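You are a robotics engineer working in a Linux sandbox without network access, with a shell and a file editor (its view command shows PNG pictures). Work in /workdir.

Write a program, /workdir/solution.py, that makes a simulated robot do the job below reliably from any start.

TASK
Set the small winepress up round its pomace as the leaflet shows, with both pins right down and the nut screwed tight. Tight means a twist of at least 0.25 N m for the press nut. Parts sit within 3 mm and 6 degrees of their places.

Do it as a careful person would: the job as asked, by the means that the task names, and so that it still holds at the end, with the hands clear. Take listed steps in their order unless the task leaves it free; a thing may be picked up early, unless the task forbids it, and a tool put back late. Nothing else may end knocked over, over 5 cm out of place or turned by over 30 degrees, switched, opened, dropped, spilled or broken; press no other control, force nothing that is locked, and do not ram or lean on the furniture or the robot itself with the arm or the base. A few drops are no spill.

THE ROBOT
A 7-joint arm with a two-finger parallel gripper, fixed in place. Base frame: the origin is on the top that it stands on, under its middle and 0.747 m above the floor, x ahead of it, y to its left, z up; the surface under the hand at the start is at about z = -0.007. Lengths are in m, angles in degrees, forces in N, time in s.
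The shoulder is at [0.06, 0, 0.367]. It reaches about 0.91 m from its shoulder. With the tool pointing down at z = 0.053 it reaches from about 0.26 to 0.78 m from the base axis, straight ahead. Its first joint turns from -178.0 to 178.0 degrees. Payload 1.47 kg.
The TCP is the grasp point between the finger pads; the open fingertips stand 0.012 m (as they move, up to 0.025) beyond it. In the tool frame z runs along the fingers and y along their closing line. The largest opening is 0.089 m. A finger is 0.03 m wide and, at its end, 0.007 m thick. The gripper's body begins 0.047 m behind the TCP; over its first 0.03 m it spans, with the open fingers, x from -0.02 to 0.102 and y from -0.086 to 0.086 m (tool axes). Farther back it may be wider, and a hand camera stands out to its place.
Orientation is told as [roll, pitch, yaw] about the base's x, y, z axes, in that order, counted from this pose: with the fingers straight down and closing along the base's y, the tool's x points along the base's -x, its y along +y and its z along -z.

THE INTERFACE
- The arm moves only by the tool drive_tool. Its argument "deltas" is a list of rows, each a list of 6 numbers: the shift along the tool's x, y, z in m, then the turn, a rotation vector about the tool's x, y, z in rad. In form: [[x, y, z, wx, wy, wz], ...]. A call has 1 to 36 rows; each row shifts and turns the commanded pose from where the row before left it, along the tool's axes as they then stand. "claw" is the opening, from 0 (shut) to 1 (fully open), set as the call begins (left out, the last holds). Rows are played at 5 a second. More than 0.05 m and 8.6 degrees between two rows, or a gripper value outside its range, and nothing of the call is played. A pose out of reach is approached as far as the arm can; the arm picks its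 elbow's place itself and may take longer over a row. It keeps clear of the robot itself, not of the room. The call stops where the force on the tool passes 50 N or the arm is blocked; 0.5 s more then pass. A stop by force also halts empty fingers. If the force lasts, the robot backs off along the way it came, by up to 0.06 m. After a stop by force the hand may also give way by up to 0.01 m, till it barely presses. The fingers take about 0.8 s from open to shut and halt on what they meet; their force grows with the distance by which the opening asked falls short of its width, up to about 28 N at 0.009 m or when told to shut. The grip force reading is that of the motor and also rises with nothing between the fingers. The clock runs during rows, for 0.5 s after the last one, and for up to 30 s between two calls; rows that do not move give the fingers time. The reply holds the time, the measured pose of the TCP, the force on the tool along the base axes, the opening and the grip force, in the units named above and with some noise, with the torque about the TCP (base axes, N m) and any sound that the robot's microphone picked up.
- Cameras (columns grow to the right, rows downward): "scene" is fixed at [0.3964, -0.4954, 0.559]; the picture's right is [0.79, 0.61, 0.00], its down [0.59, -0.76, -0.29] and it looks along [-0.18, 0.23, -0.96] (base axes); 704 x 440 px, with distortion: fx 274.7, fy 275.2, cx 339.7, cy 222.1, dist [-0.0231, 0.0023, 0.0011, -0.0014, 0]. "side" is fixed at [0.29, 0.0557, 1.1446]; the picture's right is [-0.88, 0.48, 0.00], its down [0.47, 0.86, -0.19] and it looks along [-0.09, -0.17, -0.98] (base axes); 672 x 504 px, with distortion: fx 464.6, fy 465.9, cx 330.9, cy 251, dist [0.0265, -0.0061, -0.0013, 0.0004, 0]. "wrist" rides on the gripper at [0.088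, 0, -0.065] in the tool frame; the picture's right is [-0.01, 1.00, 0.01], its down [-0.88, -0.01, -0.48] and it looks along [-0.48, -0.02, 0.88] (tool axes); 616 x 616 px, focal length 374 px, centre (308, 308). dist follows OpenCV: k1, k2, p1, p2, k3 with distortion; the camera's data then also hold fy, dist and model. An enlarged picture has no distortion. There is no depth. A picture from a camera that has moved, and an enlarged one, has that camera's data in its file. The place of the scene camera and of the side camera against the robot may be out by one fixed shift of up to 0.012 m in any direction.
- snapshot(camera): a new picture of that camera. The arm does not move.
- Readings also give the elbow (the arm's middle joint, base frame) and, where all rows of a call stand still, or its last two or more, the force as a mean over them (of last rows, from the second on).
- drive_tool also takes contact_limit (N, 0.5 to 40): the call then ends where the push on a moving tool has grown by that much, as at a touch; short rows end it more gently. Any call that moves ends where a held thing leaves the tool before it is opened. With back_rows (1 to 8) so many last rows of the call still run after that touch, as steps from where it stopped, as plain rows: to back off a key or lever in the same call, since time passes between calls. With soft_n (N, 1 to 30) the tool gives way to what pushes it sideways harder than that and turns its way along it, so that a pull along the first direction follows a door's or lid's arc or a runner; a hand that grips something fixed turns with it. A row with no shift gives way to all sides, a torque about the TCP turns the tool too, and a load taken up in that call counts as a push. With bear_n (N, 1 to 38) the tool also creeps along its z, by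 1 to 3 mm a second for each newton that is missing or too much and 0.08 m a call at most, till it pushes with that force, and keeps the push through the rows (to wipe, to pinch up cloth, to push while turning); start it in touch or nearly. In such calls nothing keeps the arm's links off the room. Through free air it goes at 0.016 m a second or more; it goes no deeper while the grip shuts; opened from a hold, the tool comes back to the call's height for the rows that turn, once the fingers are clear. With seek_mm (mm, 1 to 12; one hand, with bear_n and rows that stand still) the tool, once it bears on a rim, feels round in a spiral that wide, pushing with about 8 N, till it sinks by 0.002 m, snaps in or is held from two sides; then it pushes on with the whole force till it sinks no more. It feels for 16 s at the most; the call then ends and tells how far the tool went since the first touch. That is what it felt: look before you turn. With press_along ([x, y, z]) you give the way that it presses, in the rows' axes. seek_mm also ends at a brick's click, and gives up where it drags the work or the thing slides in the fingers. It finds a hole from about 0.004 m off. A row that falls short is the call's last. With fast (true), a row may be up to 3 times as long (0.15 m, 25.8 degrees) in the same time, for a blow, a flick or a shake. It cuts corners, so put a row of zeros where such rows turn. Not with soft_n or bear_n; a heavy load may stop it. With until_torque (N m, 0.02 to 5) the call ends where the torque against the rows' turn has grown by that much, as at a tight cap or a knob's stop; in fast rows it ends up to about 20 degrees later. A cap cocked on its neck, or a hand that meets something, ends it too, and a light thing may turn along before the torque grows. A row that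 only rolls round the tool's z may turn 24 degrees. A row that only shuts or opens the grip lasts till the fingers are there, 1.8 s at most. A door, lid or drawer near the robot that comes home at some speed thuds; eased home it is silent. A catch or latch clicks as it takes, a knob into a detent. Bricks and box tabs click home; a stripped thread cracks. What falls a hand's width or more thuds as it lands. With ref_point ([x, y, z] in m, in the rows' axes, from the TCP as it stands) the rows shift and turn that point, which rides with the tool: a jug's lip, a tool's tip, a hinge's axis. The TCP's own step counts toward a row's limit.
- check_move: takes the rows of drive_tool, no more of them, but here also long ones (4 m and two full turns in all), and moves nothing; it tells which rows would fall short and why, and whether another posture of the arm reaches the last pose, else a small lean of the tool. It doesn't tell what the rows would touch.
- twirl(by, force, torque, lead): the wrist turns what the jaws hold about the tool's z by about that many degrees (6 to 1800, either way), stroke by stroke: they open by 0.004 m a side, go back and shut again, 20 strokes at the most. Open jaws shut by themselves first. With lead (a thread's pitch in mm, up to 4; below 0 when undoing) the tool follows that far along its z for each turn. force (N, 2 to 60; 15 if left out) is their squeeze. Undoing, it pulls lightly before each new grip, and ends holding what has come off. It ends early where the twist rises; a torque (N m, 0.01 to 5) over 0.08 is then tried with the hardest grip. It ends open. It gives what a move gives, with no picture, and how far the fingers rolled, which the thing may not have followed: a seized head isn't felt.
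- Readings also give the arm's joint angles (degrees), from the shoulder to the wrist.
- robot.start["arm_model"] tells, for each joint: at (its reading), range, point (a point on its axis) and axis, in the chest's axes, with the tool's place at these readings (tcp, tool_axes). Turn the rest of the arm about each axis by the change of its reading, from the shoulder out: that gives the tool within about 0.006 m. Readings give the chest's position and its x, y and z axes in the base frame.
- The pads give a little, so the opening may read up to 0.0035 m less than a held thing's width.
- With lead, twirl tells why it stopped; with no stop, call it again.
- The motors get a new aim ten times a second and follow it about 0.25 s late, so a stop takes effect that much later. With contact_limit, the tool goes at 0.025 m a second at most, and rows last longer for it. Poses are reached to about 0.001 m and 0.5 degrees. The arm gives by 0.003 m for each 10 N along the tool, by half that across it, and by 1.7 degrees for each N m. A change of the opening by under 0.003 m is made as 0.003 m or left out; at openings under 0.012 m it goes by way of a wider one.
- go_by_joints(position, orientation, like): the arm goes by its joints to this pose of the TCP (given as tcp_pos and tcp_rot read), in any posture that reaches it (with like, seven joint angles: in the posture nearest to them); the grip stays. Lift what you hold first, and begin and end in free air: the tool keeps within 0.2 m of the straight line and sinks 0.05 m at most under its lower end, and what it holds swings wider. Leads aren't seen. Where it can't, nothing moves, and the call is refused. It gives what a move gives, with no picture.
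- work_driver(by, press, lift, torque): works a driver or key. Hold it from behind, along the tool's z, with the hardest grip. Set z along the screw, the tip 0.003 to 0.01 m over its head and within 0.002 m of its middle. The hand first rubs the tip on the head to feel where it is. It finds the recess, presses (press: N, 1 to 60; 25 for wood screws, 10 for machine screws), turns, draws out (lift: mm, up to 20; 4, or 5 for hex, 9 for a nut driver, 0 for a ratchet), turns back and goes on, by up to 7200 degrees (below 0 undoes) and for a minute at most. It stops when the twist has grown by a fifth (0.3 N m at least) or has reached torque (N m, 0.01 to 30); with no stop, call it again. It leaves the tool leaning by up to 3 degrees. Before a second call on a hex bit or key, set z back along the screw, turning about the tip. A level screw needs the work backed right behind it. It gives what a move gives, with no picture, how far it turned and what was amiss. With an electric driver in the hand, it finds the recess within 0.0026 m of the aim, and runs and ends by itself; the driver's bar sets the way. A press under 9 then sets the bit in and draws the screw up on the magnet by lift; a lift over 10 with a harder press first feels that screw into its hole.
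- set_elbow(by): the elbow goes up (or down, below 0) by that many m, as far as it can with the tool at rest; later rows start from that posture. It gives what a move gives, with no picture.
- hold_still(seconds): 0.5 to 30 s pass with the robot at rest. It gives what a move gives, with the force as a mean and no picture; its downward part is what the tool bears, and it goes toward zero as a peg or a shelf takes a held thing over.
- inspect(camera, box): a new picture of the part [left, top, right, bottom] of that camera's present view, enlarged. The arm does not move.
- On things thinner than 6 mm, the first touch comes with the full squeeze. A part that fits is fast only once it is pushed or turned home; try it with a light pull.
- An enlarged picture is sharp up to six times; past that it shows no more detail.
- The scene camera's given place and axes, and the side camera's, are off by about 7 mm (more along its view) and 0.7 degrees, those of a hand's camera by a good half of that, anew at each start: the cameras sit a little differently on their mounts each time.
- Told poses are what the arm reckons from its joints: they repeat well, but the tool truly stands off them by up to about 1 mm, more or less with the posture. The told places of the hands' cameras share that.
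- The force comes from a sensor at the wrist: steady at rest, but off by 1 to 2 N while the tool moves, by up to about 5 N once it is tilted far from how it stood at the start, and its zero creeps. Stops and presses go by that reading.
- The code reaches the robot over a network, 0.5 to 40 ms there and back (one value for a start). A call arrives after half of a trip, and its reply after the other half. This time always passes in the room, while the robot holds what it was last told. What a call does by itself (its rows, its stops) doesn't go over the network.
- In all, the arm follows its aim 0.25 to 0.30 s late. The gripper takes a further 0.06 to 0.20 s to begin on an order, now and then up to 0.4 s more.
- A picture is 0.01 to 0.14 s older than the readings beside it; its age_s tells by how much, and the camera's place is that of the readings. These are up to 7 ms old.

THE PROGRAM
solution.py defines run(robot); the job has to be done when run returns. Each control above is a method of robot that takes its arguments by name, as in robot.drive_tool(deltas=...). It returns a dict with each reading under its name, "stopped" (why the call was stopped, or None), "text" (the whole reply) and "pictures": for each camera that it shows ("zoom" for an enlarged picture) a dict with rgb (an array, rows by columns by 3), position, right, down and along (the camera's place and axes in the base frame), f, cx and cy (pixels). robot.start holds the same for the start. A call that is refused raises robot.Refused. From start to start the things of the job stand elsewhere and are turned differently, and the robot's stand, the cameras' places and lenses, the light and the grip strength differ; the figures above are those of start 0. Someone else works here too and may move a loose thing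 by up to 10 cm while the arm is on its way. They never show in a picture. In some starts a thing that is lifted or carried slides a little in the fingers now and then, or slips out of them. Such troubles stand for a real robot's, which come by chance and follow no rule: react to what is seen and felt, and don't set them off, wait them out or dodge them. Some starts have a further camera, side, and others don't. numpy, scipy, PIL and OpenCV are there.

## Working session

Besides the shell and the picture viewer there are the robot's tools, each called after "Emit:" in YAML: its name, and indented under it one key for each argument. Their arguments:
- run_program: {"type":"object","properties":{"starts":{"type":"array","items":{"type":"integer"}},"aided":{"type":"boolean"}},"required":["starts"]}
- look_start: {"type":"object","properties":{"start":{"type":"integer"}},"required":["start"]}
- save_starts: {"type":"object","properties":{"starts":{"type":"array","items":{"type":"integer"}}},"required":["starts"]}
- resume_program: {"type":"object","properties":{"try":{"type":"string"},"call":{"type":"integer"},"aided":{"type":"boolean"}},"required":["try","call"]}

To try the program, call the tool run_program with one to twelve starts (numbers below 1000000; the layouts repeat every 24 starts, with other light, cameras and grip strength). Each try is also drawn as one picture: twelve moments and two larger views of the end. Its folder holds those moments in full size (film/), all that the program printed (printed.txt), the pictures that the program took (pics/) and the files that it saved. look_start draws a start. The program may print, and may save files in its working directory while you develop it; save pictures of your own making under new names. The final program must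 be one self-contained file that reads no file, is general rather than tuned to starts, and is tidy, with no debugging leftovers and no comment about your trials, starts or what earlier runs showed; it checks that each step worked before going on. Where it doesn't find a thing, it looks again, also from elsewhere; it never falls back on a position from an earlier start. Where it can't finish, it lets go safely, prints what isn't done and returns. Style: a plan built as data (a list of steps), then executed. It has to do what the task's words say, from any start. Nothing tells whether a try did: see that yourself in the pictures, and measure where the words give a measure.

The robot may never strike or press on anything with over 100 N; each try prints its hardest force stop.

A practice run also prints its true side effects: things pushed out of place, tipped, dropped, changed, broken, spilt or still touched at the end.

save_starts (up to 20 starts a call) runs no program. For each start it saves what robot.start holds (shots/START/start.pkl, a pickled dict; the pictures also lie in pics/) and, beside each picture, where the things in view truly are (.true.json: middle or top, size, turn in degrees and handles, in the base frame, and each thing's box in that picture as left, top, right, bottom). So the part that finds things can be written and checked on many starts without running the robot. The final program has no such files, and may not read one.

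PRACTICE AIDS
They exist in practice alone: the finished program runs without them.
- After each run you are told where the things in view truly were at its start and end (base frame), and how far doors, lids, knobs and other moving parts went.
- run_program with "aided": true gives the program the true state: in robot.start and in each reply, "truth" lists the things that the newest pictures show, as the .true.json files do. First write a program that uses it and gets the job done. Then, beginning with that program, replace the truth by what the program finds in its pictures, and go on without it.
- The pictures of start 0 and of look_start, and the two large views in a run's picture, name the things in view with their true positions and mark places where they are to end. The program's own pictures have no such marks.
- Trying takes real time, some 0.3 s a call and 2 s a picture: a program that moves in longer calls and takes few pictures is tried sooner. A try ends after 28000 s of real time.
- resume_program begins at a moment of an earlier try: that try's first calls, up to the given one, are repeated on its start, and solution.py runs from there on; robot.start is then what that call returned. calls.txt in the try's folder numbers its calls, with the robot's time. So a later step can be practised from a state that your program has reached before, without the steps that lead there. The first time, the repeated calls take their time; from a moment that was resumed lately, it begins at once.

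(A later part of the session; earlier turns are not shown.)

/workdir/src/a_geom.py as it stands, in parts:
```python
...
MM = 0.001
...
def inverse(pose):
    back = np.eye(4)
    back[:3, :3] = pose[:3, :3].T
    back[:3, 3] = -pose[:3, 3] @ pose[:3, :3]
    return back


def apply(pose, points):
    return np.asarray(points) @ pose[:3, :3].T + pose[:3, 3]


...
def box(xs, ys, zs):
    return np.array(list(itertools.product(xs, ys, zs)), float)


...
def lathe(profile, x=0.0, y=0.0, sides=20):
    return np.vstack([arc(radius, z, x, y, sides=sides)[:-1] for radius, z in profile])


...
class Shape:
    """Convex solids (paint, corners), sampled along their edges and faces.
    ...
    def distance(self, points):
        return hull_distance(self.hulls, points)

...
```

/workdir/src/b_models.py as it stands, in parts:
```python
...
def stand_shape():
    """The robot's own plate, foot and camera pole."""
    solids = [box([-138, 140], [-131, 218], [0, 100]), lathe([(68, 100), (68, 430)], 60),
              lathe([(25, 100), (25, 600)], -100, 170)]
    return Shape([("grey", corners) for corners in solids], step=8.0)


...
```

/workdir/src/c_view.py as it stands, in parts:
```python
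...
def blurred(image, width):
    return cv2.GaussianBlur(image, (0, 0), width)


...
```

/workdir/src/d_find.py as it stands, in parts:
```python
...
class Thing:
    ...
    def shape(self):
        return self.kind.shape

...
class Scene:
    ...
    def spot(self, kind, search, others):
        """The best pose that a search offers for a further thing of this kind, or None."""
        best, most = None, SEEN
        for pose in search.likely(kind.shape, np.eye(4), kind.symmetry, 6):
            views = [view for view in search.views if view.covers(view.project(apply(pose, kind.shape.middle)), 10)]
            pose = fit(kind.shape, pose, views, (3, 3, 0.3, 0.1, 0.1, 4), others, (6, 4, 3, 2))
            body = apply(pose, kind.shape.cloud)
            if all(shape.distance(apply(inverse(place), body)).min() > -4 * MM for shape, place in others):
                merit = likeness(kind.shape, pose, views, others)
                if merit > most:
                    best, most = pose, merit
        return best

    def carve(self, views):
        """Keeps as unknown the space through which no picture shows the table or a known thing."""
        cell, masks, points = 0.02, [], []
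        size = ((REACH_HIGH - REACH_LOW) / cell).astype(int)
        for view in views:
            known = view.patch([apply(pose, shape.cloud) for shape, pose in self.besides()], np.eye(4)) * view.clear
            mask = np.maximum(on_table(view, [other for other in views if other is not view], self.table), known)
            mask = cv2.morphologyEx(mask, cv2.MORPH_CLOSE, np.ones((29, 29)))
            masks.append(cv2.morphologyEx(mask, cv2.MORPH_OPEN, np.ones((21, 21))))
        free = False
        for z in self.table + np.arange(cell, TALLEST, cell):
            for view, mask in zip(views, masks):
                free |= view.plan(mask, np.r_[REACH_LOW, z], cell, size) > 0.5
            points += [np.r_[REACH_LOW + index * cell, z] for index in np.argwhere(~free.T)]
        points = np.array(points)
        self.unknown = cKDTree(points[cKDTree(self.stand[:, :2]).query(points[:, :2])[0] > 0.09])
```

View /workdir/dev/a.png

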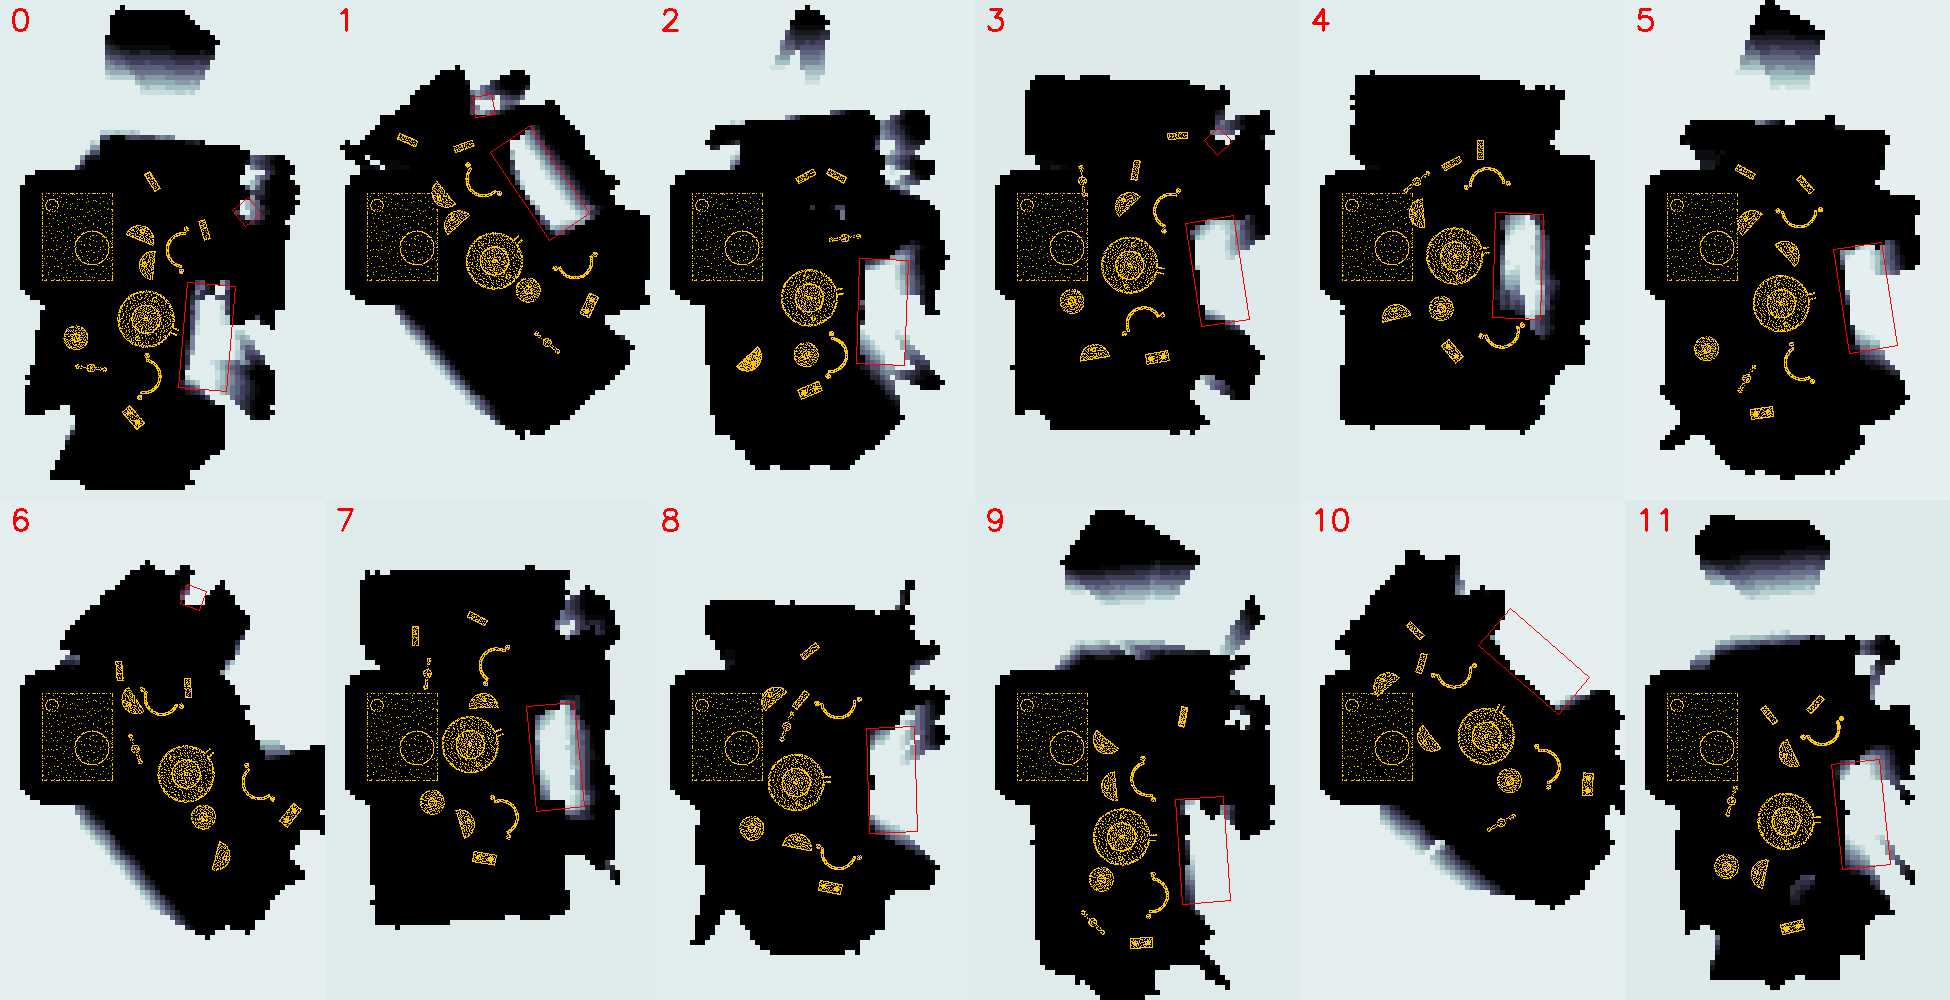

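```bash
cd /workdir && python3 - <<'EOF'
s=open('src/d_find.py').read()
s=s.replace("if all(shape.distance(apply(inverse(place), body)).min() > -4 * MM for shape, place in others):","if all((shape.distance(apply(inverse(place), body)) < MM).mean() < 0.2 for shape, place in others):")
s=s.replace('''            mask = cv2.morphologyEx(mask, cv2.MORPH_CLOSE, np.ones((29, 29)))
            masks.append(cv2.morphologyEx(mask, cv2.MORPH_OPEN, np.ones((21, 21))))
''','''            masks.append(blurred(mask, 10))
''').replace("cell, size) > 0.5","cell, size) > 0.7")
open('src/d_find.py','w').write(s)
s=open('src/b_models.py').read()
s=s.replace('''    solids = [box([-138, 140], [-131, 218], [0, 100]), lathe([(68, 100), (68, 430)], 60),
              lathe([(25, 100), (25, 600)], -100, 170)]
    return Shape([("grey", corners) for corners in solids], step=8.0)''','''    solids = [box([-138, 140], [-131, 218], [72, 100]), lathe([(116, 0), (116, 72)]),
              lathe([(68, 100), (68, 430)], 60), lathe([(25, 100), (25, 600)], -100, 170)]
    return Shape([("grey", corners) for corners in solids], step=8.0)''')
open('src/b_models.py','w').write(s)
EOF
export OMP_NUM_THREADS=1 OPENBLAS_NUM_THREADS=1; (python3 dev/det2.py dev/a.png $(seq 0 11) & python3 dev/det2.py dev/b.png $(seq 12 23); wait) | sort -n; python3 -c "
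import cv2,numpy as np
cv2.imwrite('dev/a.png',cv2.resize(np.vstack([cv2.imread('dev/a.png'),cv2.imread('dev/b.png')]),None,fx=.85,fy=.85,interpolation=cv2.INTER_AREA))"
```

```text
0 1/0.81 1/0.77 1/0.80 1/0.78 1/0.93 1/0.88 2/0.91 1/0.95 0/0.91 5.2 1.6
1 1/0.82 2/0.80 1/0.72 2/0.70 1/0.85 1/0.91 1/0.94 2/0.95 2/0.93 4.7 1.6
2 0/0.76 1/0.71 1/0.81 0/0.68 0/0.88 1/0.84 1/0.84 1/0.89 0/0.88 5.1 1.6
3 2/0.86 2/0.84 2/0.87 2/0.77 2/0.81 2/0.87 2/0.98 2/0.97 2/0.93 6.0 1.6
4 1/0.80 0/0.69 0/0.75 1/0.69 0/0.89 1/0.91 1/0.94 1/0.92 1/0.90 6.3 1.7
5 1/0.82 1/0.81 1/0.77 1/0.76 1/0.96 1/0.94 2/0.91 2/0.95 1/0.92 5.3 1.8
6 2/0.84 1/0.81 1/0.89 1/0.88 1/0.92 1/0.93 2/0.93 1/0.93 1/0.93 6.9 1.8
7 1/0.84 1/0.81 0/0.82 1/0.80 0/0.93 1/0.92 1/0.92 0/0.95 1/0.85 6.2 1.6
8 1/0.86 1/0.83 2/0.84 1/0.82 2/0.94 1/0.92 1/0.92 1/0.94 1/0.90 5.3 1.6
9 2/0.83 1/0.79 1/0.80 2/0.81 1/0.93 1/0.92 2/0.93 1/0.95 1/0.90 5.9 1.7
10 2/0.87 1/0.78 1/0.81 1/0.68 1/0.88 1/0.92 1/0.93 1/0.96 1/0.95 5.3 1.7
11 1/0.87 0/0.76 1/0.90 1/0.85 1/0.95 1/0.93 1/0.95 1/0.96 1/0.93 5.4 1.5
12 1/0.77 2/0.69 1/0.73 1/0.73 1/0.89 1/0.78 2/0.92 1/0.92 1/0.84 5.2 1.6
13 1/0.81 1/0.76 0/0.91 0/0.84 0/0.96 1/0.88 1/0.87 1/0.94 1/0.94 5.0 1.6
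14 1/0.76 2/0.72 1/0.75 1/0.66 1/0.92 1/0.88 1/0.84 1/0.92 1/0.90 5.1 1.6
15 1/0.74 1/0.73 2/0.83 1/0.82 2/0.89 2/0.87 1/0.88 1/0.94 1/0.88 5.4 1.6
16 2/0.88 2/0.85 2/0.83 1/0.77 2/0.96 2/0.93 2/0.94 1/0.96 1/0.95 5.6 1.7
17 2/0.81 1/0.80 2/0.80 1/0.74 1/0.93 2/0.89 2/0.93 1/0.91 2/0.89 6.0 1.8
18 1/0.81 1/0.80 1/0.78 1/0.76 1/0.93 1/0.90 2/0.93 1/0.95 1/0.89 6.0 1.8
19 2/0.77 0/0.74 1/0.76 0/0.74 1/0.93 1/0.89 1/0.89 1/0.90 1/0.91 5.7 1.7
20 2/0.80 2/0.72 2/0.86 2/0.84 1/0.88 1/0.88 1/0.85 2/0.94 2/0.91 5.3 1.6
21 1/0.87 1/0.80 1/0.84 1/0.82 2/0.94 1/0.95 3/0.86 1/0.97 1/0.92 5.4 1.8
22 1/0.63 1/0.63 2/0.74 1/0.63 1/0.84 2/0.80 2/0.84 2/0.91 2/0.78 5.7 1.7
23 1/0.83 1/0.80 1/0.86 1/0.82 2/0.92 1/0.96 1/0.82 2/0.94 2/0.93 5.2 1.7
```

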